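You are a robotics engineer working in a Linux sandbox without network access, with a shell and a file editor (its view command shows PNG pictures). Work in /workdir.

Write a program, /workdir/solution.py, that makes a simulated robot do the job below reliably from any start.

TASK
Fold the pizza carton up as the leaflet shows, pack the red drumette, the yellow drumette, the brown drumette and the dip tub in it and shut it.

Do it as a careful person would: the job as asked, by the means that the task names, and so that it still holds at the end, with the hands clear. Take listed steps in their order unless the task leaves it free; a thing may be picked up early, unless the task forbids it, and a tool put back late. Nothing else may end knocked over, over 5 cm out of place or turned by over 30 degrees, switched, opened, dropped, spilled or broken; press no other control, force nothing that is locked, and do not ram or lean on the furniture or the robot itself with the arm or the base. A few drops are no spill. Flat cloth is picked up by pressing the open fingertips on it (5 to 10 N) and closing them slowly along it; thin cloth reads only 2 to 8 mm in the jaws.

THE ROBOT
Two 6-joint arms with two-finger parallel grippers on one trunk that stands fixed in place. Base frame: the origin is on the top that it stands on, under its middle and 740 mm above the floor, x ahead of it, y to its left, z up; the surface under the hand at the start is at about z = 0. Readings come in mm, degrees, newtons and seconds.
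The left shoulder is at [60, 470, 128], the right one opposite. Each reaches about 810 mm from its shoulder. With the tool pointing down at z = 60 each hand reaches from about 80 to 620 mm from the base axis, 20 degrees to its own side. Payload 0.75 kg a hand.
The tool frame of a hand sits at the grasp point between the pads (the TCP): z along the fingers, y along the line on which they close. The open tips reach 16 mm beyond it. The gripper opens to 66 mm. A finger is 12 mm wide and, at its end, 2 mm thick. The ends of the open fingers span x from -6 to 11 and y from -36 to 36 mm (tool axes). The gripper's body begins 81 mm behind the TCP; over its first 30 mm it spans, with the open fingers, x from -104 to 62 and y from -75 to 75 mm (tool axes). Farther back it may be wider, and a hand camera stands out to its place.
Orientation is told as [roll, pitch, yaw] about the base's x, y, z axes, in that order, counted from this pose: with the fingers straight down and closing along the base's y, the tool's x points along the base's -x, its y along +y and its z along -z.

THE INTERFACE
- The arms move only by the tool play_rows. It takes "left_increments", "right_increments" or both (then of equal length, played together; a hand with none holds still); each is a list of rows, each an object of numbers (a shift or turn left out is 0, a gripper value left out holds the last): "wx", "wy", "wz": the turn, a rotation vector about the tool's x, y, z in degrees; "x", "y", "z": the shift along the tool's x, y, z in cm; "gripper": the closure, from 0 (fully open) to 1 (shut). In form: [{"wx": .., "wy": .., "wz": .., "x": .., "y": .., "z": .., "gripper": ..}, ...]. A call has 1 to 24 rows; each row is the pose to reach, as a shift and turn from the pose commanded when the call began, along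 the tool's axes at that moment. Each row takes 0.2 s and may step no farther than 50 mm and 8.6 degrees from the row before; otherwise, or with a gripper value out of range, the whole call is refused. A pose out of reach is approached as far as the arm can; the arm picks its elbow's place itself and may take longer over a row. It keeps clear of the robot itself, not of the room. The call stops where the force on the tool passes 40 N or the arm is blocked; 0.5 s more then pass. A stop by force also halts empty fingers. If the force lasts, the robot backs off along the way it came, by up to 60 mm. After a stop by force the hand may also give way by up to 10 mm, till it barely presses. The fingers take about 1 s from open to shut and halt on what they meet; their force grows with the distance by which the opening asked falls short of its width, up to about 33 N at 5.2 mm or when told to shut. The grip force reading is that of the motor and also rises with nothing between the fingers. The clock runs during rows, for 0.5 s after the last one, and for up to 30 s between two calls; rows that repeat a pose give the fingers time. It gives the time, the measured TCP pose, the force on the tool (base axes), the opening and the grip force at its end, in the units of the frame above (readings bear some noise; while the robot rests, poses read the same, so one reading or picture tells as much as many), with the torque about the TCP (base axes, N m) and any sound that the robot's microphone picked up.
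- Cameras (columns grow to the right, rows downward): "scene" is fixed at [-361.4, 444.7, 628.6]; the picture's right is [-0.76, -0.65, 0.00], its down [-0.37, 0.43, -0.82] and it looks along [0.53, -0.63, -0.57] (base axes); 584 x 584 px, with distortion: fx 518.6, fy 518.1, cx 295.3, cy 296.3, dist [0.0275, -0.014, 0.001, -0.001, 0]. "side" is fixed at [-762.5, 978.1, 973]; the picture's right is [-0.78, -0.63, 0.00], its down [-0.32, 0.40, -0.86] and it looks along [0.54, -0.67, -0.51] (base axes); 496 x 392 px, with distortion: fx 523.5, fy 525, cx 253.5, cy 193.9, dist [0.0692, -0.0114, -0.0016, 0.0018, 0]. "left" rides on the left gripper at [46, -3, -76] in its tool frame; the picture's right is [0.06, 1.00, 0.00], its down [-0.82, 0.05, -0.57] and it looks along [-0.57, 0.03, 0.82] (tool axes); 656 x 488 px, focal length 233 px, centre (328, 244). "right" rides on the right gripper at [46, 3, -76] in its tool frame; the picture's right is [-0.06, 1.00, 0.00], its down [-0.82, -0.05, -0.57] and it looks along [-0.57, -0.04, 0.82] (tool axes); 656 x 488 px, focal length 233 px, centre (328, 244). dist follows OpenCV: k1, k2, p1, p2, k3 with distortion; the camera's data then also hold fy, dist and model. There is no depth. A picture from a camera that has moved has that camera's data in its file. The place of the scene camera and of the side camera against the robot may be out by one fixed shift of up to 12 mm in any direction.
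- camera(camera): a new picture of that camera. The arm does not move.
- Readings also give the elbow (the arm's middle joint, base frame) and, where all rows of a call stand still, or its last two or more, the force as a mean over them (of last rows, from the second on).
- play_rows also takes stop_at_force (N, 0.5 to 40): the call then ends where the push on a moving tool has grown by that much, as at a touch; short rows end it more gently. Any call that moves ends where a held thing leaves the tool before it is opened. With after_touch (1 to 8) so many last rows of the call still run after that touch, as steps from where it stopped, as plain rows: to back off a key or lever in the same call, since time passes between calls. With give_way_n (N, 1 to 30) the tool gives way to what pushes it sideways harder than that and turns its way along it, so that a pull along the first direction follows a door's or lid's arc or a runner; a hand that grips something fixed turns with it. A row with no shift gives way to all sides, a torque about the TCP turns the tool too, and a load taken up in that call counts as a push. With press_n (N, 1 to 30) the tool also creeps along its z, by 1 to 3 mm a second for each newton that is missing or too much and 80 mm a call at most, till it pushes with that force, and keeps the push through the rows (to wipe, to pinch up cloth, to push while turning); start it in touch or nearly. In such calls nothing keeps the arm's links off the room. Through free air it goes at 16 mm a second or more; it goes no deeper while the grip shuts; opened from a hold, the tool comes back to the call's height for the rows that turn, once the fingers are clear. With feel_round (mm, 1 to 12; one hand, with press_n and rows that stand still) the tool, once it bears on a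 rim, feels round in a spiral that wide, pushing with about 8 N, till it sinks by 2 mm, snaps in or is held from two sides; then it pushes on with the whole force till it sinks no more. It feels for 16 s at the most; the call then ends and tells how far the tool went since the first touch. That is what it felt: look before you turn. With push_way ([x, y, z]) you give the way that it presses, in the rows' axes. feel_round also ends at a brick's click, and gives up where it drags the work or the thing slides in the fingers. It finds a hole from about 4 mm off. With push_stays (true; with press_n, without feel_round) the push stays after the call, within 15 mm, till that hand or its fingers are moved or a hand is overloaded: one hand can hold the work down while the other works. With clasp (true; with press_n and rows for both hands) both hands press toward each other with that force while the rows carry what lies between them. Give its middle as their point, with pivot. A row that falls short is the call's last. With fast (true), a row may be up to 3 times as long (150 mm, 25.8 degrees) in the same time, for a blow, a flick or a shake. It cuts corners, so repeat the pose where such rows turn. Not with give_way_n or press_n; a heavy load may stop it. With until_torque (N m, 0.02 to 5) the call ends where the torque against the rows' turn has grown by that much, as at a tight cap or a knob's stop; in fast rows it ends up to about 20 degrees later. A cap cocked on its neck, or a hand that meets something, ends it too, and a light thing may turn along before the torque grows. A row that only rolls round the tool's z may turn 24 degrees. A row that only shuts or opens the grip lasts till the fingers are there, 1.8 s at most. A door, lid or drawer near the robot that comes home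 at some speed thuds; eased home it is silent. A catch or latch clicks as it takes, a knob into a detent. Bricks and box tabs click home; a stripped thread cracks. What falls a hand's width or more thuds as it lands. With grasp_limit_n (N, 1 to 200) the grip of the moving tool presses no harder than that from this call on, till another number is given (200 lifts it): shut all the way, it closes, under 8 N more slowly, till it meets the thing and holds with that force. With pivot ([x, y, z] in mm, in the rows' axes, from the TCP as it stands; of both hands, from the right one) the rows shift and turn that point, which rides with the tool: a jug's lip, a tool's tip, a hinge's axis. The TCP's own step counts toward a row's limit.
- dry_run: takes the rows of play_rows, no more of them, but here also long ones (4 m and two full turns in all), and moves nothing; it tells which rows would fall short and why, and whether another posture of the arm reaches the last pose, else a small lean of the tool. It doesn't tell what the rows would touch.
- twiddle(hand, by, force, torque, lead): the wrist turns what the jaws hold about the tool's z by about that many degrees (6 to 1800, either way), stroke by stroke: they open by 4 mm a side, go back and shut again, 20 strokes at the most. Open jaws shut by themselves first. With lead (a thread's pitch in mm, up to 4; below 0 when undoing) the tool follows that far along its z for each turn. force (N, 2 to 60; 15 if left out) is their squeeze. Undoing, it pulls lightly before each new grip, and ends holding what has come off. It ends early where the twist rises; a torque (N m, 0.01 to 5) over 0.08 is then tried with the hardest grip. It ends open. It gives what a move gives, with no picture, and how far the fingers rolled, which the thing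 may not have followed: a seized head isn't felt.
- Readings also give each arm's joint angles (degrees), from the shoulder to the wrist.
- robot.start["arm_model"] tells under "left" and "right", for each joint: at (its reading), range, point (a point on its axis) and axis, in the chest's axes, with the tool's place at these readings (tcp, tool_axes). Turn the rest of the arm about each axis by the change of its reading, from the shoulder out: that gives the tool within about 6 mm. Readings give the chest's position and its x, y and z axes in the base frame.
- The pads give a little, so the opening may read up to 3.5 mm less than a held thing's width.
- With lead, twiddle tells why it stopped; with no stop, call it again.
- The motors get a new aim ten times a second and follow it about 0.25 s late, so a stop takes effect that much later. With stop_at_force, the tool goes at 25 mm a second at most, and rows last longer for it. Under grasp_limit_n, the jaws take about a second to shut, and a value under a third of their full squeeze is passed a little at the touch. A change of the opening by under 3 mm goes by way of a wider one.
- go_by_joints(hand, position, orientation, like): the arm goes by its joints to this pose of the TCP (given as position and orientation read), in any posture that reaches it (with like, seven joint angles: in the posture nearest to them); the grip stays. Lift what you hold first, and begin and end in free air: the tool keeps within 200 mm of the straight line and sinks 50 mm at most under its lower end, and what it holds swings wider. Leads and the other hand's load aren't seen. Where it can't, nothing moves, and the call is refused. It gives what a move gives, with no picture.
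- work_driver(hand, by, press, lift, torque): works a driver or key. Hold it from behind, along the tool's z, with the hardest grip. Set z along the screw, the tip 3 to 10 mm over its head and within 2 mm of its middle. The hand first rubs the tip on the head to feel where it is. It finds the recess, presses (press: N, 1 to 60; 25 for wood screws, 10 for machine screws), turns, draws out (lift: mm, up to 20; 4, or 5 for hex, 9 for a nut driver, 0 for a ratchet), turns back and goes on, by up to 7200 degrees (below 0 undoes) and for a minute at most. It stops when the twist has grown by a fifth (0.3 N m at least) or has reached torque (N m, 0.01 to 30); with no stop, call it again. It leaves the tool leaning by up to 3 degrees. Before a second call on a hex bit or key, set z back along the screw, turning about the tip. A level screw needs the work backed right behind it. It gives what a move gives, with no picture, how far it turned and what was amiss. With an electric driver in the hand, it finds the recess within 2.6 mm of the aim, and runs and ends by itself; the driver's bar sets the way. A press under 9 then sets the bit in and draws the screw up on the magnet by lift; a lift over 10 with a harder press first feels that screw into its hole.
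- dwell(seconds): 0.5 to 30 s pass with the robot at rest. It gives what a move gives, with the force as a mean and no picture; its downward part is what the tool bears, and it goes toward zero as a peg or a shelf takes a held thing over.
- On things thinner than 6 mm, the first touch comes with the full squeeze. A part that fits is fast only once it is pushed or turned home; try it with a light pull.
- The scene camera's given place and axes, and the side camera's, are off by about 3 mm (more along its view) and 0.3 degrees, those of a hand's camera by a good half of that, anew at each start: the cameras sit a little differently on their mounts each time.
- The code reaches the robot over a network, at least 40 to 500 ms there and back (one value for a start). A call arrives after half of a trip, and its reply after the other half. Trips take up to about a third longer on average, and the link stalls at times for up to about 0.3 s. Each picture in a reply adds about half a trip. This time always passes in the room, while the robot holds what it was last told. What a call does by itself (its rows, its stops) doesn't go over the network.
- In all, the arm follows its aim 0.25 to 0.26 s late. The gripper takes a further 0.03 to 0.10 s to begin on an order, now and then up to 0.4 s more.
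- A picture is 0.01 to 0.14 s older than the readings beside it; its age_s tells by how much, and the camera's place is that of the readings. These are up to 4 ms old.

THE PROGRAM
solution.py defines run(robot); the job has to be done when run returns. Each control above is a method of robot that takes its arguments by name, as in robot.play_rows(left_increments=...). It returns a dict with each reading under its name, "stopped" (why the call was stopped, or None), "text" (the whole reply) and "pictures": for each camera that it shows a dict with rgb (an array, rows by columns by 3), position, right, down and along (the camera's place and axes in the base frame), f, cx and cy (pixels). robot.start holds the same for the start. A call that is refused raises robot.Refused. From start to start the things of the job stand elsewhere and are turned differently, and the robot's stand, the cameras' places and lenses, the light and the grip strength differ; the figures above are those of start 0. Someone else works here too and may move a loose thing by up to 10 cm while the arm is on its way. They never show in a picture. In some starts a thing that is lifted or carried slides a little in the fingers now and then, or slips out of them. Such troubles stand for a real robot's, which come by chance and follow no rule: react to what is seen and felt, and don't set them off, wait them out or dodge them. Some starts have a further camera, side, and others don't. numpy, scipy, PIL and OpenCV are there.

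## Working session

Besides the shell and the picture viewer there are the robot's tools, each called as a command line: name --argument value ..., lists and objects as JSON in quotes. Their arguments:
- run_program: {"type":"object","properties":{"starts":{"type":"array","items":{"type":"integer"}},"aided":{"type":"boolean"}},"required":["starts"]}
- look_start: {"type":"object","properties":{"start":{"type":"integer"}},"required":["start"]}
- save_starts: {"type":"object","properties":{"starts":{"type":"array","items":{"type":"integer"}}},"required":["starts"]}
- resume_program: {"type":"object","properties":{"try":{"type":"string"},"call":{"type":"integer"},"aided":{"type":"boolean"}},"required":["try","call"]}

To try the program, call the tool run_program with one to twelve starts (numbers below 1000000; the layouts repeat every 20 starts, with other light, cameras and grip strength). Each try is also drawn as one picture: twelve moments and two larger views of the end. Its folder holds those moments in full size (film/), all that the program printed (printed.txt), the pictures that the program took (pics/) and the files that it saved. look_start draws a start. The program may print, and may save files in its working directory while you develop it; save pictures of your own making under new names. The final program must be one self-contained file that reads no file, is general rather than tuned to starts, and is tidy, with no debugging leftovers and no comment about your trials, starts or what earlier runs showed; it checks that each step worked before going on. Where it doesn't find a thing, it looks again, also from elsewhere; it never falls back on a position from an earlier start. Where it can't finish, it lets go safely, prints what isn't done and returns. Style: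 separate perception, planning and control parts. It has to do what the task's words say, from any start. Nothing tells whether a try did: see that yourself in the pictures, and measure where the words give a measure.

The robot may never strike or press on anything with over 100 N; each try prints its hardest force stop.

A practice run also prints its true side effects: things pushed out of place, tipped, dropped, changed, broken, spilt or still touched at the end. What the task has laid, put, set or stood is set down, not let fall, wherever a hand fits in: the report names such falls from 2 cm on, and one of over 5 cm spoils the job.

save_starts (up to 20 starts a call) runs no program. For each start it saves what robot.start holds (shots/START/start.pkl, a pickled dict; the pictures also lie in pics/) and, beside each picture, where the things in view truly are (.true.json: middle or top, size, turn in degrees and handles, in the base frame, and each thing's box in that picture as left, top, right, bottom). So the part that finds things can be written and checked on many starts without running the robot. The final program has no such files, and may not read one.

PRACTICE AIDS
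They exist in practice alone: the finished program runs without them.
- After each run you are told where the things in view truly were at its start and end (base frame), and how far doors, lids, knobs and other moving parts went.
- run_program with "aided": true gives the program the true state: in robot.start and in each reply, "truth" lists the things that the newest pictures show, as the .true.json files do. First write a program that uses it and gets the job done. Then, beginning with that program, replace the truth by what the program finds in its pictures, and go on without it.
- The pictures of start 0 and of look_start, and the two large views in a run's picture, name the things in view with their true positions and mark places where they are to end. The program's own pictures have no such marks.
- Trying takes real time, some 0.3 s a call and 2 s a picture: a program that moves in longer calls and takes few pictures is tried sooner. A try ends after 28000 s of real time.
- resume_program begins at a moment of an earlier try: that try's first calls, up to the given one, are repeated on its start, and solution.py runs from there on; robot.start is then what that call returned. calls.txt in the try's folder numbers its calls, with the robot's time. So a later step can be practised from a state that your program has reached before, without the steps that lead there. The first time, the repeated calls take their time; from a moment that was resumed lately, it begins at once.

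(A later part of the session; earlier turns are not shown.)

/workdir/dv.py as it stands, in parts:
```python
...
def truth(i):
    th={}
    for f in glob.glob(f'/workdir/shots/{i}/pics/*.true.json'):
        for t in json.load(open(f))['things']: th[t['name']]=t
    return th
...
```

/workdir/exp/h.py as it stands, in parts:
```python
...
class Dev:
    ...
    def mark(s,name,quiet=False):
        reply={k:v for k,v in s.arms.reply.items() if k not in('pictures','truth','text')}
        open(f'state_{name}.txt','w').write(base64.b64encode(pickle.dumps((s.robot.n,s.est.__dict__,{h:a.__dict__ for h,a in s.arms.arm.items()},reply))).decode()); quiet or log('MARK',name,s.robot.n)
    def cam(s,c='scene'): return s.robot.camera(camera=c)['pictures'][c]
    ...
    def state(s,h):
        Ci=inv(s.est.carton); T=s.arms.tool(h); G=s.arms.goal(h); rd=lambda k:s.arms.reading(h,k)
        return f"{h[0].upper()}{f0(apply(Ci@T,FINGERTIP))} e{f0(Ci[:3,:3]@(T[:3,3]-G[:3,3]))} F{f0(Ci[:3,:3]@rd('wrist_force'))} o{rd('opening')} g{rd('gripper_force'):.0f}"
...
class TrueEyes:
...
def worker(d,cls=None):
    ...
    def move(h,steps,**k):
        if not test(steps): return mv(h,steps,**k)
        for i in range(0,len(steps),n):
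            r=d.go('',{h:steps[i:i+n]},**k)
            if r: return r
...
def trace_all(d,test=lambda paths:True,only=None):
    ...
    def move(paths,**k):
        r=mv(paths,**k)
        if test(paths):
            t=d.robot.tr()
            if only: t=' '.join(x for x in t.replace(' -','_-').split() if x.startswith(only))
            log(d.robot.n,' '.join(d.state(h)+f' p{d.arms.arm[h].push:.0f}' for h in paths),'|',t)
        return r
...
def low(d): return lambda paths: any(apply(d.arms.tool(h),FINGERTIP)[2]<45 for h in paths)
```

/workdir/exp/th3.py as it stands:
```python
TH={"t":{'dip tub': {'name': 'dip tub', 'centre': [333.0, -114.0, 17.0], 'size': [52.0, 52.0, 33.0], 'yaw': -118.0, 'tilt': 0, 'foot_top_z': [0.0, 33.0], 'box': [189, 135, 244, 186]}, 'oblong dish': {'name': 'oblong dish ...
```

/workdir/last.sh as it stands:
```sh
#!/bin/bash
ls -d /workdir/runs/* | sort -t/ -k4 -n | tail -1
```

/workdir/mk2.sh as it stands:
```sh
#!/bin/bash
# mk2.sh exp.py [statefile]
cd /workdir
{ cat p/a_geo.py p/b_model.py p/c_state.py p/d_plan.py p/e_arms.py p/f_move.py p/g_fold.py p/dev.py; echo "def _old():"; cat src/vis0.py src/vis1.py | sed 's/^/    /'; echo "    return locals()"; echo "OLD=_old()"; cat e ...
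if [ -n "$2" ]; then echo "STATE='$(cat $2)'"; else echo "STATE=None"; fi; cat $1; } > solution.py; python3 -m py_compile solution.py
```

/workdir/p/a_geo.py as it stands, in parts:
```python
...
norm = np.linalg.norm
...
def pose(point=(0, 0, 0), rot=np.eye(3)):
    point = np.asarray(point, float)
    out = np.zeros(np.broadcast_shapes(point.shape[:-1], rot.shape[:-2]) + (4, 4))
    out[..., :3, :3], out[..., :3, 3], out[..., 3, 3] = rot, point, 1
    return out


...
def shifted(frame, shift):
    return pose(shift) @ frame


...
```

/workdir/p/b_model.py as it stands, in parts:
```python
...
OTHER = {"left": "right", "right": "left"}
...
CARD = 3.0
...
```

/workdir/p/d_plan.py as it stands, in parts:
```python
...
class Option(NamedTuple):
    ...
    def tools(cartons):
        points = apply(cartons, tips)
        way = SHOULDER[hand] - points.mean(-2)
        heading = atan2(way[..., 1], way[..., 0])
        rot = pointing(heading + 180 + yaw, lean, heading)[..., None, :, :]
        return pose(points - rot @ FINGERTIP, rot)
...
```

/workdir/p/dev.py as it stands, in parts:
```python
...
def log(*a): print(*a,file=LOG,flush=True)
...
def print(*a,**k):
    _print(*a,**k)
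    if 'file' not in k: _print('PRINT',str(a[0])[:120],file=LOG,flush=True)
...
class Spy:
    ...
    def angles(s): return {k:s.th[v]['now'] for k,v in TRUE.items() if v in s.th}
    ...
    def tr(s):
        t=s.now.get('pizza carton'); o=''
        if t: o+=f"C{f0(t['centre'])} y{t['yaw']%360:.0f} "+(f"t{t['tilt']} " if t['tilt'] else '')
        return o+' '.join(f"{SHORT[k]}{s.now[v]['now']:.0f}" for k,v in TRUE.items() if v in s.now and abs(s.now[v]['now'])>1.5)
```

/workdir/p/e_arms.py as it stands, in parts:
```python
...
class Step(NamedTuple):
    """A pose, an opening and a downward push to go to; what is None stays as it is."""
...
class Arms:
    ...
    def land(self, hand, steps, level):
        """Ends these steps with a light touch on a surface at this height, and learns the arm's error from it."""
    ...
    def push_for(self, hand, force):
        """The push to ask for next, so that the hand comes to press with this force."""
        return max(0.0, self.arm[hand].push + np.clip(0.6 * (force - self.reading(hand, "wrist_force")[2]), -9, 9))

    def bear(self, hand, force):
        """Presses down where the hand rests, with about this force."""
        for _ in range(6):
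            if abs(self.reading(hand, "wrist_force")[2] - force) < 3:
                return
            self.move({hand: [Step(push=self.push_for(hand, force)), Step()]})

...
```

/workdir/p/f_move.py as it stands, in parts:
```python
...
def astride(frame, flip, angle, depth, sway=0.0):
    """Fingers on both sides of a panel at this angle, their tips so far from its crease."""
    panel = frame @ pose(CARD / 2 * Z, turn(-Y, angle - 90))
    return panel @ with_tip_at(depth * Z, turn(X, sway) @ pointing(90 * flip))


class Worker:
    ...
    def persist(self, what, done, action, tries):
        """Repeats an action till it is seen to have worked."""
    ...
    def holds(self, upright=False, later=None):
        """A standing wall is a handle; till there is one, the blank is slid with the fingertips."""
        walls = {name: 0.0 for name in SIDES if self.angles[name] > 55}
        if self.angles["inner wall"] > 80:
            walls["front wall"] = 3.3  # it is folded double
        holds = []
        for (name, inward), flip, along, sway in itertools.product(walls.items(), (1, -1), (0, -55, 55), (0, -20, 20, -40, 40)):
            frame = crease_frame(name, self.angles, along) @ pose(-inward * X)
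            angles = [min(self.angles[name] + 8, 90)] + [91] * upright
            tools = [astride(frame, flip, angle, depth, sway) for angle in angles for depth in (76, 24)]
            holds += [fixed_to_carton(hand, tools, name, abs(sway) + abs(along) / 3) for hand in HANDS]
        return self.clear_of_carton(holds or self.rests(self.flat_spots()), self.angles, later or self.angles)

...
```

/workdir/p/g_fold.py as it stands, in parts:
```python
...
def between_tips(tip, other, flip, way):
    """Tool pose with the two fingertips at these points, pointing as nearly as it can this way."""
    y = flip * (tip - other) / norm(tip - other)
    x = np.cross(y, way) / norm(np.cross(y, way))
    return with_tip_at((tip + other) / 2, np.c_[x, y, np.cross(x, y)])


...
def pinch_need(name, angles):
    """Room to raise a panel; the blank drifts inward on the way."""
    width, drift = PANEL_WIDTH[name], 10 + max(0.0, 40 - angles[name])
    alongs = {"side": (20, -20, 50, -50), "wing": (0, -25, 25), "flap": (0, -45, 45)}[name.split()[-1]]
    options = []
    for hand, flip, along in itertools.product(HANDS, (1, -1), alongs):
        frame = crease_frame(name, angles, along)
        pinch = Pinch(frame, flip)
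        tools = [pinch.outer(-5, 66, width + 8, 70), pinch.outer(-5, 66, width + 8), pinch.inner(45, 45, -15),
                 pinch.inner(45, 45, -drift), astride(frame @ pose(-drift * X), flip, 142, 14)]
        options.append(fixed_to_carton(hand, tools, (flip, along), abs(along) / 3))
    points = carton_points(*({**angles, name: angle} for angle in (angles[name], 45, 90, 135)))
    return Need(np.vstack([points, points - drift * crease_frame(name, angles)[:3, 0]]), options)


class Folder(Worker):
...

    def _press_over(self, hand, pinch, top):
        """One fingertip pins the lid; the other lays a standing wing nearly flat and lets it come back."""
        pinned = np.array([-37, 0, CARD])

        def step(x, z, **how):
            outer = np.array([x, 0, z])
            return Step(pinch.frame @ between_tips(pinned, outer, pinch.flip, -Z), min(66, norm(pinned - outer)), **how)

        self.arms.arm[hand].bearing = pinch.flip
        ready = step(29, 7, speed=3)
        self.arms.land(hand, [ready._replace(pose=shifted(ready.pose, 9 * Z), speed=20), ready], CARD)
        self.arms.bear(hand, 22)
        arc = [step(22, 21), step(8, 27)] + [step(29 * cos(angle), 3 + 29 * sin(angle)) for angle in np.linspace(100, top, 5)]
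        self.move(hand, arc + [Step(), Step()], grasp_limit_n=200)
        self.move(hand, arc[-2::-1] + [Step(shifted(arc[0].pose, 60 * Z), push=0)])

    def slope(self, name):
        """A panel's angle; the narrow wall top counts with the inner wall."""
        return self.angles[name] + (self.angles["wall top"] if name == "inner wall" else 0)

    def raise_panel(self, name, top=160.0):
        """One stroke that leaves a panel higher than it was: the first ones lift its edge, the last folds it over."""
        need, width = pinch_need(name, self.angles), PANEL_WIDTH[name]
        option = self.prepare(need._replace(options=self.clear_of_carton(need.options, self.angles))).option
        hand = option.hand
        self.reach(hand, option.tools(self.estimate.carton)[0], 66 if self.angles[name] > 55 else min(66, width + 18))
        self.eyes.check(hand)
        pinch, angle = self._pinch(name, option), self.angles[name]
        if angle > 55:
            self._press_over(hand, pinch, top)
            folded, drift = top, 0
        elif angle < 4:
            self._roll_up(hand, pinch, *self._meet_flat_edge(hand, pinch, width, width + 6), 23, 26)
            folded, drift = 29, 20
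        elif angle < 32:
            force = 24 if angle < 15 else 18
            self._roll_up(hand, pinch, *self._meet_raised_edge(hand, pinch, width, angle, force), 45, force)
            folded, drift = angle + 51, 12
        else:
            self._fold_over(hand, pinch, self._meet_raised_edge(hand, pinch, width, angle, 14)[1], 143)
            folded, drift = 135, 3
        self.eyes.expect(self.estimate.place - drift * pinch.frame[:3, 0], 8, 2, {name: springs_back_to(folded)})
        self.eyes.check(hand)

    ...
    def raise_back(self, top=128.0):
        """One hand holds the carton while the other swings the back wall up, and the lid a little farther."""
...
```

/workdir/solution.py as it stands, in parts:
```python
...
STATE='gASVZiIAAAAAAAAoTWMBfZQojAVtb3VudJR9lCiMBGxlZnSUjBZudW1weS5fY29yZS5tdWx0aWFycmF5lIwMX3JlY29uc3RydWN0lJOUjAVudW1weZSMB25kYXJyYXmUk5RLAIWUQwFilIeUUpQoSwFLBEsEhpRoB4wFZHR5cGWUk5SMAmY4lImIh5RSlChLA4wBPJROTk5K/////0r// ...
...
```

```bash
cd /workdir && python3 - <<'E'
s=open('p/g_fold.py').read()
a=s.index("    def _press_over("); b=s.index("    def slope(")
s=s[:a]+'''    def _press_over(self, hand, pinch):
        """One fingertip pins the lid; the other lays a standing wing flat and lets it come back."""
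        def step(x, z, pin=(-40, CARD), **how):
            outer, inner = np.array([x, 0, z]), np.array([pin[0], 0, pin[1]])
            return Step(pinch.frame @ between_tips(outer, inner, -pinch.flip, -Z), min(66, norm(outer - inner)), **how)

        self.arms.arm[hand].bearing = pinch.flip
        ready = step(26, 7, speed=3)
        self.arms.land(hand, [ready._replace(pose=shifted(ready.pose, 9 * Z), speed=20), ready], CARD)
        self.arms.bear(hand, 22)
        arc = [step(*tip) for tip in ((20, 20), (8, 27), (-5, 29), (-15, 26), (-22, 20), (-26, 13))]
        self.move(hand, arc + [step(-26, 9, (-46, 5)), step(-25, 6, (-52, 7)), Step(), Step()], grasp_limit_n=200)
        self.move(hand, [step(-26, 13, (-52, 12), push=0), step(-14, 30, (-52, 25)), step(8, 38, (-52, 35)), step(8, 90, (-52, 90))])

'''+s[b:]
s=s.replace("self._press_over(hand, pinch, top)\n            folded, drift = top, 0","self._press_over(hand, pinch)\n            folded, drift = 165, 2").replace("if angle > 55:","if angle > 60:").replace("66 if self.angles[name] > 55 else","66 if self.angles[name] > 60 else").replace("def raise_panel(self, name, top=160.0)","def raise_panel(self, name)")
open('p/g_fold.py','w').write(s)
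E
cat > exp/g9.py <<'E'
def run(robot):
    d=Dev(robot,STATE); w=worker(d); A=w.angles
    mv=d.arms.move
    trace_all(d,low(d),only=('C','y','LW','RW','LID'))
    w.raise_panel('left wing')
    d.mark('lw'); d.arms.move=mv
    if A['left wing']<85: return
    w.persist('rw',lambda:A['right wing']>87,lambda:w.raise_panel('right wing'),7)
    d.mark('wings')
    w.persist('flap',lambda:A['flap']>32,lambda:w.raise_panel('flap'),5)
    d.mark('flap')
    w.raise_back(); d.mark('back')
E
./mk2.sh exp/g9.py runs/067_start3/state_355.txt
```

```text
(no output)
```

resume_program --try "067_start3" --call 355 --aided true

```text
start 3: the program ran to its end; ended at 803 s after 9 calls; force stops 0; side effects: none; picture: runs/069_start3/film.png
truly, at the start (base frame, mm): pizza carton middle [135.0, -239.0, 2.0], turned 179.0 degrees; red drumette middle [171.0, 93.0, 18.0], turned 101.0 degrees; pizza carton inside top [135.0, -241.0, 3.0], turned 179.0 degrees; yellow drumette middle [231.0, 108.0, 19.0], turned -77.0 degrees; brown drumette middle [290.0, 124.0, 18.0], turned 109.0 degrees; dip tub middle [333.0, -114.0, 17.0], turned -118.0 degrees; oblong dish middle [231.0, 108.0, 6.0], turned 105.0 degrees; pizza carton left front ear middle [252.0, -128.0, 2.0], turned to -0.0 degrees (shut 90.0, open 0.0); pizza carton inner wall middle [137.0, -74.0, 2.0], turned to 0.0 degrees (shut 90.0, open 0.0); pizza carton wall top middle [136.0, -101.0, 2.0], turned to -0.0 degrees (shut 90.0, open 0.0); pizza carton front wall middle [136.0, -129.0, 2.0], turned to -0.0 degrees (shut 90.0, open 0.0); pizza carton left side middle [251.0, -240.0, 2.0], turned to 0.0 degrees (shut 90.0, open 0.0); leaflet middle [551.0, -169.0, 133.0], turned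 -110.0 degrees; pizza carton left back ear middle [249.0, -351.0, 2.0], turned to 0.0 degrees (shut 90.0, open 0.0); pizza carton right front ear middle [21.0, -126.0, 2.0], turned to -0.0 degrees (shut 90.0, open 0.0); pizza carton back wall middle [134.0, -350.0, 2.0], turned to -0.0 degrees (shut 90.0, open 0.0)
truly, at the end (base frame, mm): pizza carton middle [246.0, -196.0, 2.0], turned 64.0 degrees; red drumette middle [171.0, 93.0, 18.0], turned 101.0 degrees; pizza carton inside top [244.0, -195.0, 3.0], turned 64.0 degrees; yellow drumette middle [231.0, 108.0, 19.0], turned -77.0 degrees; brown drumette middle [290.0, 124.0, 18.0], turned 109.0 degrees; dip tub middle [410.0, -199.0, 17.0], turned -18.0 degrees; pizza carton left lid wing middle [8.0, -182.0, 19.0], turned to 68.7 degrees (shut 90.0, open 0.0); pizza carton left back ear middle [135.0, -214.0, 26.0], turned to 72.8 degrees (shut 90.0, open 0.0); pizza carton lid middle [52.0, -100.0, 2.0], turned to 0.0 degrees (shut 90.0, open 0.0); pizza carton back wall middle [147.0, -147.0, 2.0], turned to -0.0 degrees (shut 90.0, open 0.0); pizza carton lid flap middle [-38.0, -55.0, 2.0], turned to 0.5 degrees (shut 90.0, open 0.0); pizza carton right back ear middle [195.0, -97.0, 26.0], turned to 75.4 degrees (shut 90.0, open 0.0); pizza carton left side middle [205.0, -278.0, 26.0], turned to 89.1 degrees (shut 90.0, open 0.0); pizza carton right lid wing middle [96.0, -4.0, 2.0], turned to 1.3 degrees (shut 90.0, open 0.0); pizza carton right side middle [287.0, -114.0, 26.0], turned to 89.3 degrees (shut 90.0, open 0.0); pizza carton left front ear middle [293.0, -289.0, 26.0], turned to 89.6 degrees (shut 90.0, open 0.0)
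truly, parts that move: pizza carton left front ear turns from 90 (shut) to 0 (open) degrees: -0 at the start, -0 to 89.6 on the way, 89.6 at the end; pizza carton inner wall turns from 90 (shut) to 0 (open) degrees: 0 at the start, 0 to 0 on the way, 0 at the end; pizza carton wall top turns from 90 (shut) to 0 (open) degrees: -0 at the start, -0 to -0 on the way, -0 at the end; pizza carton front wall turns from 90 (shut) to 0 (open) degrees: -0 at the start, -0 to -0 on the way, -0 at the end; pizza carton left side turns from 90 (shut) to 0 (open) degrees: 0 at the start, 0 to 89.1 on the way, 89.1 at the end; pizza carton left back ear turns from 90 (shut) to 0 (open) degrees: 0 at the start, 0 to 72.9 on the way, 72.8 at the end; pizza carton right front ear turns from 90 (shut) to 0 (open) degrees: -0 at the start, -0 to -0 on the way, -0 at the end; pizza carton back wall turns from 90 (shut) to 0 (open) degrees: -0 at the start, -0.1 to -0 on the way, -0 at the end
```

```bash
cd /workdir && cat $(./last.sh)/log.txt
```

```text
356 C[235_-209 2] y68 LS89 RS89 LFE90 LBE73 RBE76 LW68
plan stay right (1, 25)  1.00
360 R[-79 207 5] e[0 -0 0] F[-1 -0 14] o65.4 g0 p5 | C[235_-209 y68 LW68
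361 R[-79 207 5] e[0 -0 0] F[1 2 21] o65.3 g0 p10 | C[235_-209 y68 LW68
362 R[-52 206 3] e[-4 -1 -3] F[3 3 1] o27.5 g0 p10 | C[246_-196 y64 LW72
364 C[246_-196 y64 RBE75 LW69
MARK lw 364
```

```bash
cd /workdir && python3 - <<'E'
s=open('p/g_fold.py').read()
s=s.replace('''        arc = [step(*tip) for tip in ((20, 20), (8, 27), (-5, 29), (-15, 26), (-22, 20), (-26, 13))]
        self.move(hand, arc + [step(-26, 9, (-46, 5)), step(-25, 6, (-52, 7)), Step(), Step()], grasp_limit_n=200)
''','''        for tip in ((20, 20), (8, 27), (-5, 29), (-15, 26), (-22, 20), (-26, 13)):
            self.move(hand, [step(*tip, push=self.arms.push_for(hand, 26), spin=4)], grasp_limit_n=200)
        self.move(hand, [step(-26, 9, (-46, 5)), step(-25, 6, (-52, 7)), Step(), Step()])
''')
open('p/g_fold.py','w').write(s)
E
./mk2.sh exp/g9.py runs/067_start3/state_355.txt
```

```text
(no output)
```

resume_program --try "067_start3" --call 355 --aided true

```text
start 3: the program crashed; ended at 864 s after 23 calls; force stops 0; side effects: none; picture: runs/070_start3/film.png
truly, at the start (base frame, mm): pizza carton middle [135.0, -239.0, 2.0], turned 179.0 degrees; red drumette middle [171.0, 93.0, 18.0], turned 101.0 degrees; pizza carton inside top [135.0, -241.0, 3.0], turned 179.0 degrees; yellow drumette middle [231.0, 108.0, 19.0], turned -77.0 degrees; brown drumette middle [290.0, 124.0, 18.0], turned 109.0 degrees; dip tub middle [333.0, -114.0, 17.0], turned -118.0 degrees; oblong dish middle [231.0, 108.0, 6.0], turned 105.0 degrees; pizza carton left front ear middle [252.0, -128.0, 2.0], turned to -0.0 degrees (shut 90.0, open 0.0); pizza carton inner wall middle [137.0, -74.0, 2.0], turned to 0.0 degrees (shut 90.0, open 0.0); pizza carton wall top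 middle [136.0, -101.0, 2.0], turned to -0.0 degrees (shut 90.0, open 0.0); pizza carton front wall middle [136.0, -129.0, 2.0], turned to -0.0 degrees (shut 90.0, open 0.0); pizza carton left side middle [251.0, -240.0, 2.0], turned to 0.0 degrees (shut 90.0, open 0.0); leaflet middle [551.0, -169.0, 133.0], turned -110.0 degrees; pizza carton left back ear middle [249.0, -351.0, 2.0], turned to 0.0 degrees (shut 90.0, open 0.0); pizza carton right front ear middle [21.0, -126.0, 2.0], turned to -0.0 degrees (shut 90.0, open 0.0); pizza carton back wall middle [134.0, -350.0, 2.0], turned to -0.0 degrees (shut 90.0, open 0.0)
truly, at the end (base frame, mm): pizza carton middle [239.0, -203.0, 2.0], turned 67.0 degrees; red drumette middle [171.0, 93.0, 18.0], turned 101.0 degrees; pizza carton inside top [237.0, -202.0, 3.0], turned 67.0 degrees; yellow drumette middle [231.0, 108.0, 19.0], turned -77.0 degrees; brown drumette middle [290.0, 124.0, 18.0], turned 109.0 degrees; dip tub middle [410.0, -199.0, 17.0], turned -18.0 degrees; pizza carton left lid wing middle [4.0, -197.0, 20.0], turned to 95.1 degrees (shut 90.0, open 0.0); pizza carton lid middle [39.0, -120.0, 2.0], turned to 0.0 degrees (shut 90.0, open 0.0); pizza carton left back ear middle [129.0, -229.0, 26.0], turned to 72.9 degrees (shut 90.0, open 0.0); pizza carton back wall middle [137.0, -160.0, 2.0], turned to -0.0 degrees (shut 90.0, open 0.0); pizza carton lid flap middle [-54.0, -81.0, 2.0], turned to 0.5 degrees (shut 90.0, open 0.0); pizza carton right back ear middle [181.0, -107.0, 26.0], turned to 75.5 degrees (shut 90.0, open 0.0); pizza carton right lid wing middle [77.0, -21.0, 2.0], turned to 1.4 degrees (shut 90.0, open 0.0); pizza carton left side middle [204.0, -287.0, 26.0],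 turned to 89.1 degrees (shut 90.0, open 0.0); pizza carton right side middle [274.0, -118.0, 26.0], turned to 89.3 degrees (shut 90.0, open 0.0); pizza carton left front ear middle [292.0, -292.0, 26.0], turned to 89.6 degrees (shut 90.0, open 0.0)
truly, parts that move: pizza carton left front ear turns from 90 (shut) to 0 (open) degrees: -0 at the start, -0 to 89.6 on the way, 89.6 at the end; pizza carton inner wall turns from 90 (shut) to 0 (open) degrees: 0 at the start, 0 to 89.6 on the way, 89.6 at the end; pizza carton wall top turns from 90 (shut) to 0 (open) degrees: -0 at the start, -0 to -0 on the way, -0 at the end; pizza carton front wall turns from 90 (shut) to 0 (open) degrees: -0 at the start, -0 to -0 on the way, -0 at the end; pizza carton left side turns from 90 (shut) to 0 (open) degrees: 0 at the start, 0 to 89.1 on the way, 89.1 at the end; pizza carton left back ear turns from 90 (shut) to 0 (open) degrees: 0 at the start, 0 to 72.9 on the way, 72.9 at the end; pizza carton right front ear turns from 90 (shut) to 0 (open) degrees: -0 at the start, -0 to -0 on the way, -0 at the end; pizza carton back wall turns from 90 (shut) to 0 (open) degrees: -0 at the start, -0.2 to -0 on the way, -0 at the end
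rw: there is no room for the next step
rw: there is no room for the next step
rw: there is no room for the next step
rw: there is no room for the next step
rw: there is no room for the next step
rw: there is no room for the next step
rw: there is no room for the next step
Traceback (most recent call last):
  File "solution.py", line 1546, in run
    w.persist('rw',lambda:A['right wing']>87,lambda:w.raise_panel('right wing'),7)
    ~~~~~~~~~^^^^^^^^^^^^^^^^^^^^^^^^^^^^^^^^^^^^^^^^^^^^^^^^^^^^^^^^^^^^^^^^^^^^^
  File "solution.py", line 858, in persist
    raise Trouble(f"{what} isn't done")
<run_path>.Trouble: rw isn't done
```

```bash
cd /workdir && cat $(./last.sh)/log.txt
```

```text
356 C[235_-209 2] y68 LS89 RS89 LFE90 LBE73 RBE76 LW68
plan stay right (1, 25)  1.00
360 R[-80 207 5] e[-0 0 0] F[-1 0 10] o65.8 g0 p5 | C[235_-209 y68 LW68
361 R[-80 207 5] e[-0 -0 0] F[-1 1 17] o65.8 g0 p12 | C[235_-209 y68 LW68
362 R[-80 207 5] e[-0 -0 -0] F[2 2 25] o65.8 g0 p15 | C[235_-209 y68 LW68
363 R[-78 207 12] e[-1 -0 1] F[-3 -1 14] o62.7 g0 p16 | C[235_-209 y68 LW69
364 R[-73 206 15] e[-2 -1 0] F[-2 -1 19] o52.8 g0 p23 | C[234_-210 y69 LW90
365 R[-66 206 16] e[-2 -1 0] F[-3 -2 23] o41.8 g0 p27 | C[234_-210 y69 LW111
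366 R[-63 206 15] e[-4 -1 1] F[-6 -2 24] o31.9 g0 p29 | C[234_-210 y69 LW126
367 R[-61 206 12] e[-5 -1 1] F[-8 -2 26] o23.2 g0 p30 | C[234_-210 y69 LW140
368 R[-59 206 9] e[-5 -1 0] F[-0 0 20] o15.8 g0 p30 | C[234_-210 y69 LW157
369 R[-60 207 5] e[-11 -0 -2] F[-5 2 30] o28.6 g5 p30 | C[235_-209 y69 LW172
371 C[239_-203 y67 LW95
MARK lw 371
plan none 
PRINT rw: there is no room for the next step
PRINT rw: there is no room for the next step
PRINT rw: there is no room for the next step
PRINT rw: there is no room for the next step
PRINT rw: there is no room for the next step
PRINT rw: there is no room for the next step
PRINT rw: there is no room for the next step
```

```bash
cd /workdir
cat off.py; cat tmp/lay.py; cat dv.py; python3 -c "
from dv import *
t=truth(3)
for k,v in list(t.items())[:40]: print(k,{a:b for a,b in v.items() if a not in ('name','box')})
" | head -40 | cut -c1-260
```

```text
# offline: exec parts, make a worker without robot
import json,pickle,numpy as np,glob
def load():
    src=''.join(open(f).read() for f in sorted(glob.glob('/workdir/p/[a-z]_*.py')))
    g={}; exec(compile(src,'parts','exec'),g); return g
G=load(); globals().update({k:v for k,v in G.items() if not k.startswith('__')})
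class Got(Exception): pass
def fake(place,angles,start=3,cls=None):
    st=pickle.load(open(f'/workdir/shots/{start}/start.pkl','rb'))
    est=Estimate(st); est.x[24:]=place; est.angles.update(angles)
    class A: estimate=est
    room=Room(); w=(cls or Folder)(A,None,room)
    th={}
    for f in glob.glob(f'/workdir/shots/{start}/pics/*.true.json'):
        t=json.load(open(f)); t=t if isinstance(t,list) else t['things']; th.update({x['name']:x for x in t})
    for n,t in th.items():
        pl=[*t.get('centre',[0,0])[:2],t.get('yaw',0)]
        if n=='leaflet': room.things[n]=easel(pl,t['size'])
        if n=='oblong dish': room.things[n]=block(pl,(125,200,34))
    def prepare(need): raise Got(need)
    w.prepare=prepare; w.th=th
    return w
def need_of(f):
    try: f()
    except Got as g: return g.args[0]
def survey(w,need):
    P=np.array([(x,y,a) for x in range(40,341,30) for y in range(-330,151,30) for a in range(0,360,20)],float); C=flat_pose(P)
    ok=w.room.carton_gap(C,need.points)>8; P,C=P[ok],C[ok]; print('places',len(P))
    for o in need.options:
        e=w.room.ease(o.hand,o.tools(C)); 
        print(o.hand,o.how,(e>.5).sum(),P[e>.5].mean(0).round() if (e>.5).any() else '', end='; ')
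        if need.helpers and (e>.5).any():
            n=np.argmax(e); print('apart',max(ball_gap(G['_balls'](o,C[n]),G['_balls'](h,C[n])) if h.hand!=o.hand and np.isfinite(joints_for(h.hand,h.tools(C[n]))).all() else -99 for h in need.helpers).__round__(),end='')
        print()
    print(w.room.best(need,P,np.zeros(len(P)),.3) is not None)
import sys; sys.path.insert(0,'/workdir')
exec(open('/workdir/p/a_geo.py').read()+open('/workdir/p/b_model.py').read())
import dv
S=0.27
def px(p): p=np.asarray(p,float); return np.stack([(520-p[...,1])*S,(680-p[...,0])*S],-1)
def draw(i):
    im=np.full((int(860*S),int(1190*S),3),255,np.uint8); t=dv.truth(i)
    def poly(P,c,th=1): cv2.polylines(im,[px(P).round().astype(np.int32)],True,c,th,cv2.LINE_AA)
    def circ(c,r,col): a=np.arange(0,360,15); poly(np.c_[c[0]+r*cos(a),c[1]+r*sin(a)],col)
    circ((0,0),50,(0,0,0)); circ((60,-470),106,(0,0,0)); circ((60,470),106,(0,0,0)); poly(np.array([[-62,600],[-62,-700]]),(0,0,0))
    a=np.arange(0,360,3); poly(np.c_[60+595*cos(a),470+595*sin(a)],(200,200,255))
    c=t['pizza carton']; C=flat_pose([*c['centre'][:2],c['yaw']])
    for p in PANELS.values(): poly(apply(C,np.c_[p['outline'],0*p['outline'][:,0]]),(0,100,200))
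    for n,col in(('leaflet',(0,150,0)),('oblong dish',(200,0,0)),('dip tub',(0,0,255))):
        if n in t:
            o=t[n]; s=np.array(o['size'][:2])/2; poly(apply(flat_pose([*o['centre'][:2],o['yaw']]),np.array([[s[0],s[1],0],[-s[0],s[1],0],[-s[0],-s[1],0],[s[0],-s[1],0]])),col,2)
    cv2.putText(im,str(i),(5,20),0,.7,(0,0,0),2); cv2.rectangle(im,(0,0),(im.shape[1]-1,im.shape[0]-1),(128,128,128)); return im
cv2.imwrite('/workdir/tmp/a.png',np.vstack([np.hstack([draw(4*r+c) for c in range(4)]) for r in range(5)]))
import json,pickle,glob,numpy as np,cv2
def truth(i):
    th={}
    for f in glob.glob(f'/workdir/shots/{i}/pics/*.true.json'):
        for t in json.load(open(f))['things']: th[t['name']]=t
    return th
def start(i): return pickle.load(open(f'/workdir/shots/{i}/start.pkl','rb'))
def loadpic(f):
    p=json.load(open(f[:-4]+'.json')); p={k:(np.array(v) if isinstance(v,list) else v) for k,v in p.items()}
    p['rgb']=cv2.imread(f)[:,:,::-1].copy(); return p
def proj(p,P):
    P=np.asarray(P,float); d=P-p['position']
    z=d@p['along']; x=d@p['right']/z; y=d@p['down']/z
    if 'dist' in p:
        k1,k2,p1,p2,k3=p['dist']; r2=x*x+y*y; k=1+k1*r2+k2*r2*r2+k3*r2**3
        x,y=x*k+2*p1*x*y+p2*(r2+2*x*x), y*k+p1*(r2+2*y*y)+2*p2*x*y
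    return np.stack([p['f']*x+p['cx'],p.get('fy',p['f'])*y+p['cy']],-1)
def rect(p,c,yaw,xr,yr,s,z=3):
    xs=np.arange(xr[0],xr[1],1/s); ys=np.arange(yr[1],yr[0],-1/s)
    X,Y=np.meshgrid(xs,ys); a=np.radians(yaw)
    P=np.stack([c[0]+X*np.cos(a)-Y*np.sin(a),c[1]+X*np.sin(a)+Y*np.cos(a),0*X+z],-1)
    uv=proj(p,P).astype(np.float32)
    return cv2.remap(p['rgb'],uv[...,0],uv[...,1],cv2.INTER_CUBIC)
def save(f,im): cv2.imwrite(f,np.ascontiguousarray(im[:,:,::-1]))
pizza carton {'centre': [135.0, -239.0, 2.0], 'size': [183.0, 173.0, 3.0], 'yaw': 179.0, 'tilt': 0, 'foot_top_z': [0.0, 3.0]}
red drumette {'centre': [171.0, 93.0, 18.0], 'size': [82.0, 37.0, 28.0], 'yaw': 101.0, 'tilt': 0, 'foot_top_z': [4.0, 32.0]}
pizza carton inside {'top': [135.0, -241.0, 3.0], 'size': [156.0, 136.0], 'yaw': 179.0}
yellow drumette {'centre': [231.0, 108.0, 19.0], 'size': [82.0, 37.0, 29.0], 'yaw': -77.0, 'tilt': 0, 'foot_top_z': [4.0, 33.0]}
brown drumette {'centre': [290.0, 124.0, 18.0], 'size': [82.0, 36.0, 28.0], 'yaw': 109.0, 'tilt': 0, 'foot_top_z': [4.0, 32.0]}
dip tub {'centre': [333.0, -114.0, 17.0], 'size': [52.0, 52.0, 33.0], 'yaw': -118.0, 'tilt': 0, 'foot_top_z': [0.0, 33.0]}
oblong dish {'centre': [231.0, 108.0, 6.0], 'size': [125.0, 200.0, 12.0], 'yaw': 105.0, 'tilt': 0, 'foot_top_z': [0.0, 12.0]}
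pizza carton left front ear {'centre': [252.0, -128.0, 2.0], 'handles': [[242.0, -105.0, 2.0]], 'moves': 'turns', 'axis': [1.0, -0.01, 0.0], 'pivot': [252.0, -157.0, 2.0], 'now': -0.0, 'shut_open': [90.0, 0.0]}
pizza carton inner wall {'centre': [137.0, -74.0, 2.0], 'handles': [[137.0, -59.0, 2.0]], 'moves': 'turns', 'axis': [1.0, -0.01, 0.0], 'pivot': [136.0, -98.0, 2.0], 'now': 0.0, 'shut_open': [90.0, 0.0]}
pizza carton wall top {'centre': [136.0, -101.0, 2.0], 'moves': 'turns', 'axis': [1.0, -0.01, 0.0], 'pivot': [136.0, -105.0, 2.0], 'now': -0.0, 'shut_open': [90.0, 0.0]}
pizza carton front wall {'centre': [136.0, -129.0, 2.0], 'moves': 'turns', 'axis': [1.0, -0.01, 0.0], 'pivot': [136.0, -153.0, 2.0], 'now': -0.0, 'shut_open': [90.0, 0.0]}
pizza carton left side {'centre': [251.0, -240.0, 2.0], 'moves': 'turns', 'axis': [-0.01, -1.0, 0.0], 'pivot': [226.0, -240.0, 2.0], 'now': 0.0, 'shut_open': [90.0, 0.0]}
leaflet {'centre': [551.0, -169.0, 133.0], 'size': [420.0, 193.0, 265.0], 'yaw': -110.0, 'tilt': 0, 'foot_top_z': [0.0, 265.0]}
pizza carton left back ear {'centre': [249.0, -351.0, 2.0], 'handles': [[240.0, -371.0, 2.0]], 'moves': 'turns', 'axis': [-1.0, 0.01, 0.0], 'pivot': [250.0, -324.0, 2.0], 'now': 0.0, 'shut_open': [90.0, 0.0]}
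pizza carton right front ear {'centre': [21.0, -126.0, 2.0], 'handles': [[25.0, -103.0, 2.0]], 'moves': 'turns', 'axis': [1.0, -0.01, 0.0], 'pivot': [20.0, -155.0, 2.0], 'now': -0.0, 'shut_open': [90.0, 0.0]}
pizza carton back wall {'centre': [134.0, -350.0, 2.0], 'moves': 'turns', 'axis': [-1.0, 0.01, 0.0], 'pivot': [134.0, -326.0, 2.0], 'now': -0.0, 'shut_open': [90.0, 0.0]}
```

```bash
cd /workdir && python3 tmp/lay.py
```

```text
(no output)
```

View /workdir/tmp/a.png

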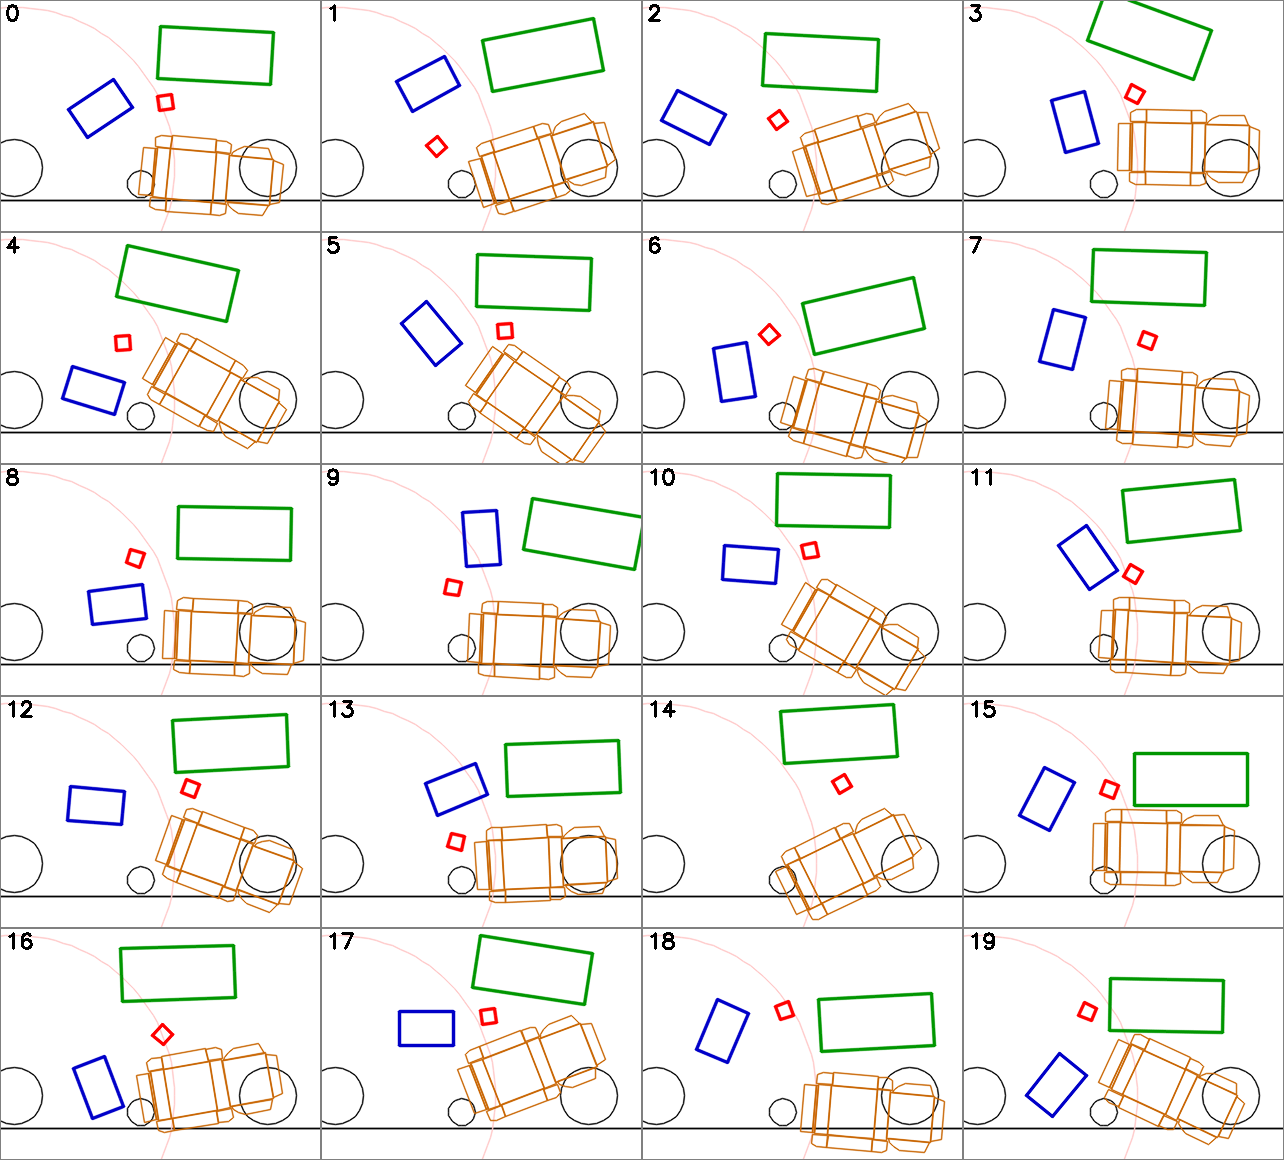

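```bash
cd /workdir && python3 - <<'E'
s=open('p/g_fold.py').read()
s=s.replace('''pinch.inner(45, 45, -15),
                 pinch.inner(45, 45, -drift), astride(frame @ pose(-drift * X), flip, 142, 14)]''','''pinch.inner(45, 45, -15),
                 astride(frame, flip, 142, 14)]
        if "wing" in name:
            tools.append(pinch.inner(45, 22, -40))''')
open('p/g_fold.py','w').write(s)
E
cat > exp/g9.py <<'E'
def run(robot):
    d=Dev(robot,STATE); w=worker(d); A=w.angles
    w.persist('rw',lambda:A['right wing']>87,lambda:w.raise_panel('right wing'),6)
    d.mark('wings')
    w.persist('flap',lambda:A['flap']>32,lambda:w.raise_panel('flap'),5)
    d.mark('flap')
    w.raise_back(); d.mark('back')
E
./mk2.sh exp/g9.py runs/070_start3/state_lw.txt
```

```text
(no output)
```

resume_program --try "070_start3" --call 371 --aided true

```text
start 3: the program ran to its end; ended at 1094 s after 144 calls; force stops 0; side effects: none; picture: runs/071_start3/film.png
truly, at the start (base frame, mm): pizza carton middle [135.0, -239.0, 2.0], turned 179.0 degrees; red drumette middle [171.0, 93.0, 18.0], turned 101.0 degrees; pizza carton inside top [135.0, -241.0, 3.0], turned 179.0 degrees; yellow drumette middle [231.0, 108.0, 19.0], turned -77.0 degrees; brown drumette middle [290.0, 124.0, 18.0], turned 109.0 degrees; dip tub middle [333.0, -114.0, 17.0], turned -118.0 degrees; oblong dish middle [231.0, 108.0, 6.0], turned 105.0 degrees; pizza carton left front ear middle [252.0, -128.0, 2.0], turned to -0.0 degrees (shut 90.0, open 0.0); pizza carton inner wall middle [137.0, -74.0, 2.0], turned to 0.0 degrees (shut 90.0, open 0.0); pizza carton wall top middle [136.0, -101.0, 2.0], turned to -0.0 degrees (shut 90.0, open 0.0); pizza carton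 front wall middle [136.0, -129.0, 2.0], turned to -0.0 degrees (shut 90.0, open 0.0); pizza carton left side middle [251.0, -240.0, 2.0], turned to 0.0 degrees (shut 90.0, open 0.0); leaflet middle [551.0, -169.0, 133.0], turned -110.0 degrees; pizza carton left back ear middle [249.0, -351.0, 2.0], turned to 0.0 degrees (shut 90.0, open 0.0); pizza carton right front ear middle [21.0, -126.0, 2.0], turned to -0.0 degrees (shut 90.0, open 0.0); pizza carton back wall middle [134.0, -350.0, 2.0], turned to -0.0 degrees (shut 90.0, open 0.0)
truly, at the end (base frame, mm): pizza carton middle [310.0, -140.0, 2.0], turned 103.0 degrees; red drumette middle [171.0, 93.0, 18.0], turned 101.0 degrees; pizza carton inside top [308.0, -140.0, 3.0], turned 103.0 degrees; yellow drumette middle [231.0, 108.0, 19.0], turned -77.0 degrees; brown drumette middle [290.0, 124.0, 18.0], turned 109.0 degrees; dip tub middle [431.0, -156.0, 17.0], turned -71.0 degrees; pizza carton right back ear middle [193.0, -92.0, 26.0], turned to 43.5 degrees (shut 90.0, open 0.0); pizza carton right side middle [288.0, -50.0, 26.0], turned to 89.1 degrees (shut 90.0, open 0.0); pizza carton back wall middle [202.0, -165.0, 2.0], turned to -0.0 degrees (shut 90.0, open 0.0); pizza carton right lid wing middle [78.0, -108.0, 25.0], turned to 97.4 degrees (shut 90.0, open 0.0); pizza carton lid middle [99.0, -190.0, 6.0], turned to 3.1 degrees (shut 90.0, open 0.0); pizza carton left back ear middle [236.0, -225.0, 26.0], turned to 72.4 degrees (shut 90.0, open 0.0); oblong dish middle [231.0, 108.0, 6.0], turned 105.0 degrees; pizza carton wall top middle [391.0, -120.0, 50.0], turned to 88.3 degrees (shut 90.0, open 0.0); pizza carton inner wall middle [387.0, -121.0, 26.0], turned to 90.8 degrees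 (shut 90.0, open 0.0); pizza carton front wall middle [394.0, -120.0, 26.0], turned to 89.4 degrees (shut 90.0, open 0.0)
truly, parts that move: pizza carton left front ear turns from 90 (shut) to 0 (open) degrees: -0 at the start, -0 to 89.6 on the way, 89.6 at the end; pizza carton inner wall turns from 90 (shut) to 0 (open) degrees: 0 at the start, 0 to 91.2 on the way, 90.8 at the end; pizza carton wall top turns from 90 (shut) to 0 (open) degrees: -0 at the start, -0 to 89.5 on the way, 88.3 at the end; pizza carton front wall turns from 90 (shut) to 0 (open) degrees: -0 at the start, -0 to 89.5 on the way, 89.4 at the end; pizza carton left side turns from 90 (shut) to 0 (open) degrees: 0 at the start, 0 to 89.1 on the way, 89.1 at the end; pizza carton left back ear turns from 90 (shut) to 0 (open) degrees: 0 at the start, 0 to 72.9 on the way, 72.4 at the end; pizza carton right front ear turns from 90 (shut) to 0 (open) degrees: -0 at the start, -0 to -0 on the way, -0 at the end; pizza carton back wall turns from 90 (shut) to 0 (open) degrees: -0 at the start, -0.3 to 0.2 on the way, -0 at the end
```

```bash
cd /workdir && cat $(./last.sh)/log.txt
```

```text
372 C[239_-203 2] y67 LS89 RS89 LFE90 LBE73 RBE76 LW95
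plan [269 -248 57] right (1, -25)  1.00
376 FW89 WT90 IW90
380 C[269_-248 y57
plan stay right (1, -25)  1.00
393 C[263_-263 y58 RW11
405 C[255_-279 RBE75 RW27
416 C[249_-293 RW40
424 C[252_-295 y59 RW70
437 C[251_-304 y60 RW98
MARK wings 437
plan [266 -319 20] right (-1, 45)  1.00
443 C[253_-320 y21 RW97
plan stay right (-1, 45)  0.79
459 C[260_-338 y22 FL10
plan stay right (-1, 0)  1.00
471 C[270_-349 y23 FL26
482 C[280_-362 y24 FL39
MARK flap 482
plan [310 -137 104] right (-1, 50) [92 55 26] 1.00
484 WT89
488 C[251_-318 y44 WT88 IW91
plan [296 -153 104] right (-1, 50) [92 55 26] 0.97
494 C[280_-243 y84
plan [310 -138 104] right (-1, 50) [91 55 26] 1.00
500 C[310_-139 y104 LBE72
plan stay right (-1, 50) [92 55 26] 1.00
509 C[309_-141 y103 RBE22
515 C[310_-140 RBE44 LID3
MARK back 515
```

```bash
cd /workdir
ls runs/071_start3/film runs/071_start3/pics | tail -22; tail -22 runs/071_start3/calls.txt | cut -c1-150
```

```text
536_scene.json
536_scene.png
545_scene.json
545_scene.png
547_scene.json
547_scene.png
551_scene.json
551_scene.png
553_scene.json
553_scene.png
557_scene.json
557_scene.png
559_scene.json
559_scene.png
563_scene.json
563_scene.png
567_scene.json
567_scene.png
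572_scene.json
572_scene.png
578_scene.json
578_scene.png
494 1033.8 s camera
495 1041.8 s play_rows
496 1041.9 s camera
497 1045.0 s play_rows
498 1048.0 s play_rows
499 1050.5 s play_rows
500 1050.6 s camera
501 1056.7 s play_rows
502 1059.1 s play_rows
503 1063.0 s play_rows
504 1063.1 s camera
505 1066.4 s play_rows
506 1067.4 s play_rows
507 1073.4 s play_rows
508 1075.1 s play_rows
509 1075.2 s camera
510 1081.0 s play_rows
511 1086.4 s play_rows
512 1090.8 s play_rows
513 1092.0 s play_rows
514 1093.7 s play_rows
515 1093.8 s camera
```

View /workdir/runs/071_start3/film.png

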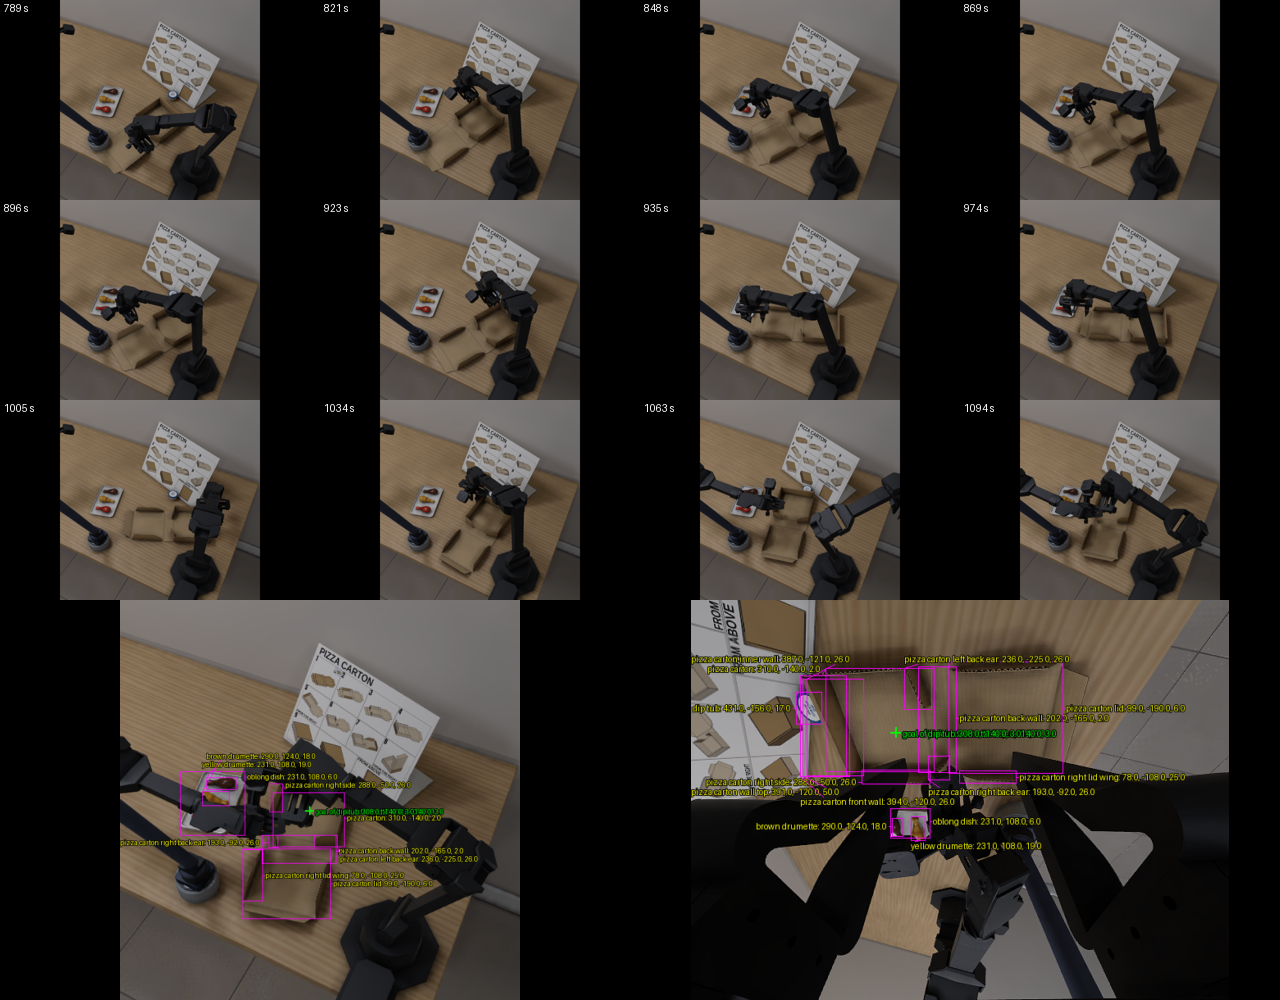

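```bash
cd /workdir && python3 - <<'E'
s=open('p/f_move.py').read()
s=s.replace('''(0, -55, 55), (0, -20, 20, -40, 40)):
''','''(0, -45, 45), (0, -20, 20, -40, 40)):
            if abs(along - 0.7 * sway) > 60:  # the fingers would lean into a corner
                continue
''')
open('p/f_move.py','w').write(s)
E
cat > exp/g10.py <<'E'
def run(robot):
    d=Dev(robot,STATE); w=worker(d); A=w.angles
    mv=w.move
    def move(h,steps,**k):
        if len(steps)<15: return mv(h,steps,**k)
        d.mark('lift')
        for i in range(0,len(steps),3):
            mv(h,steps[i:i+3],**k); d.cam()
            log(d.robot.n,d.state(h),d.state(OTHER[h]),'|',*[x for x in d.robot.tr().replace(' -','_-').split() if x.startswith(('C','t','BW','LID','FL','RBE','2','3'))])
    w.move=move
    w.raise_back(); d.mark('back')
E
./mk2.sh exp/g10.py runs/071_start3/state_500.txt
```

```text
(no output)
```

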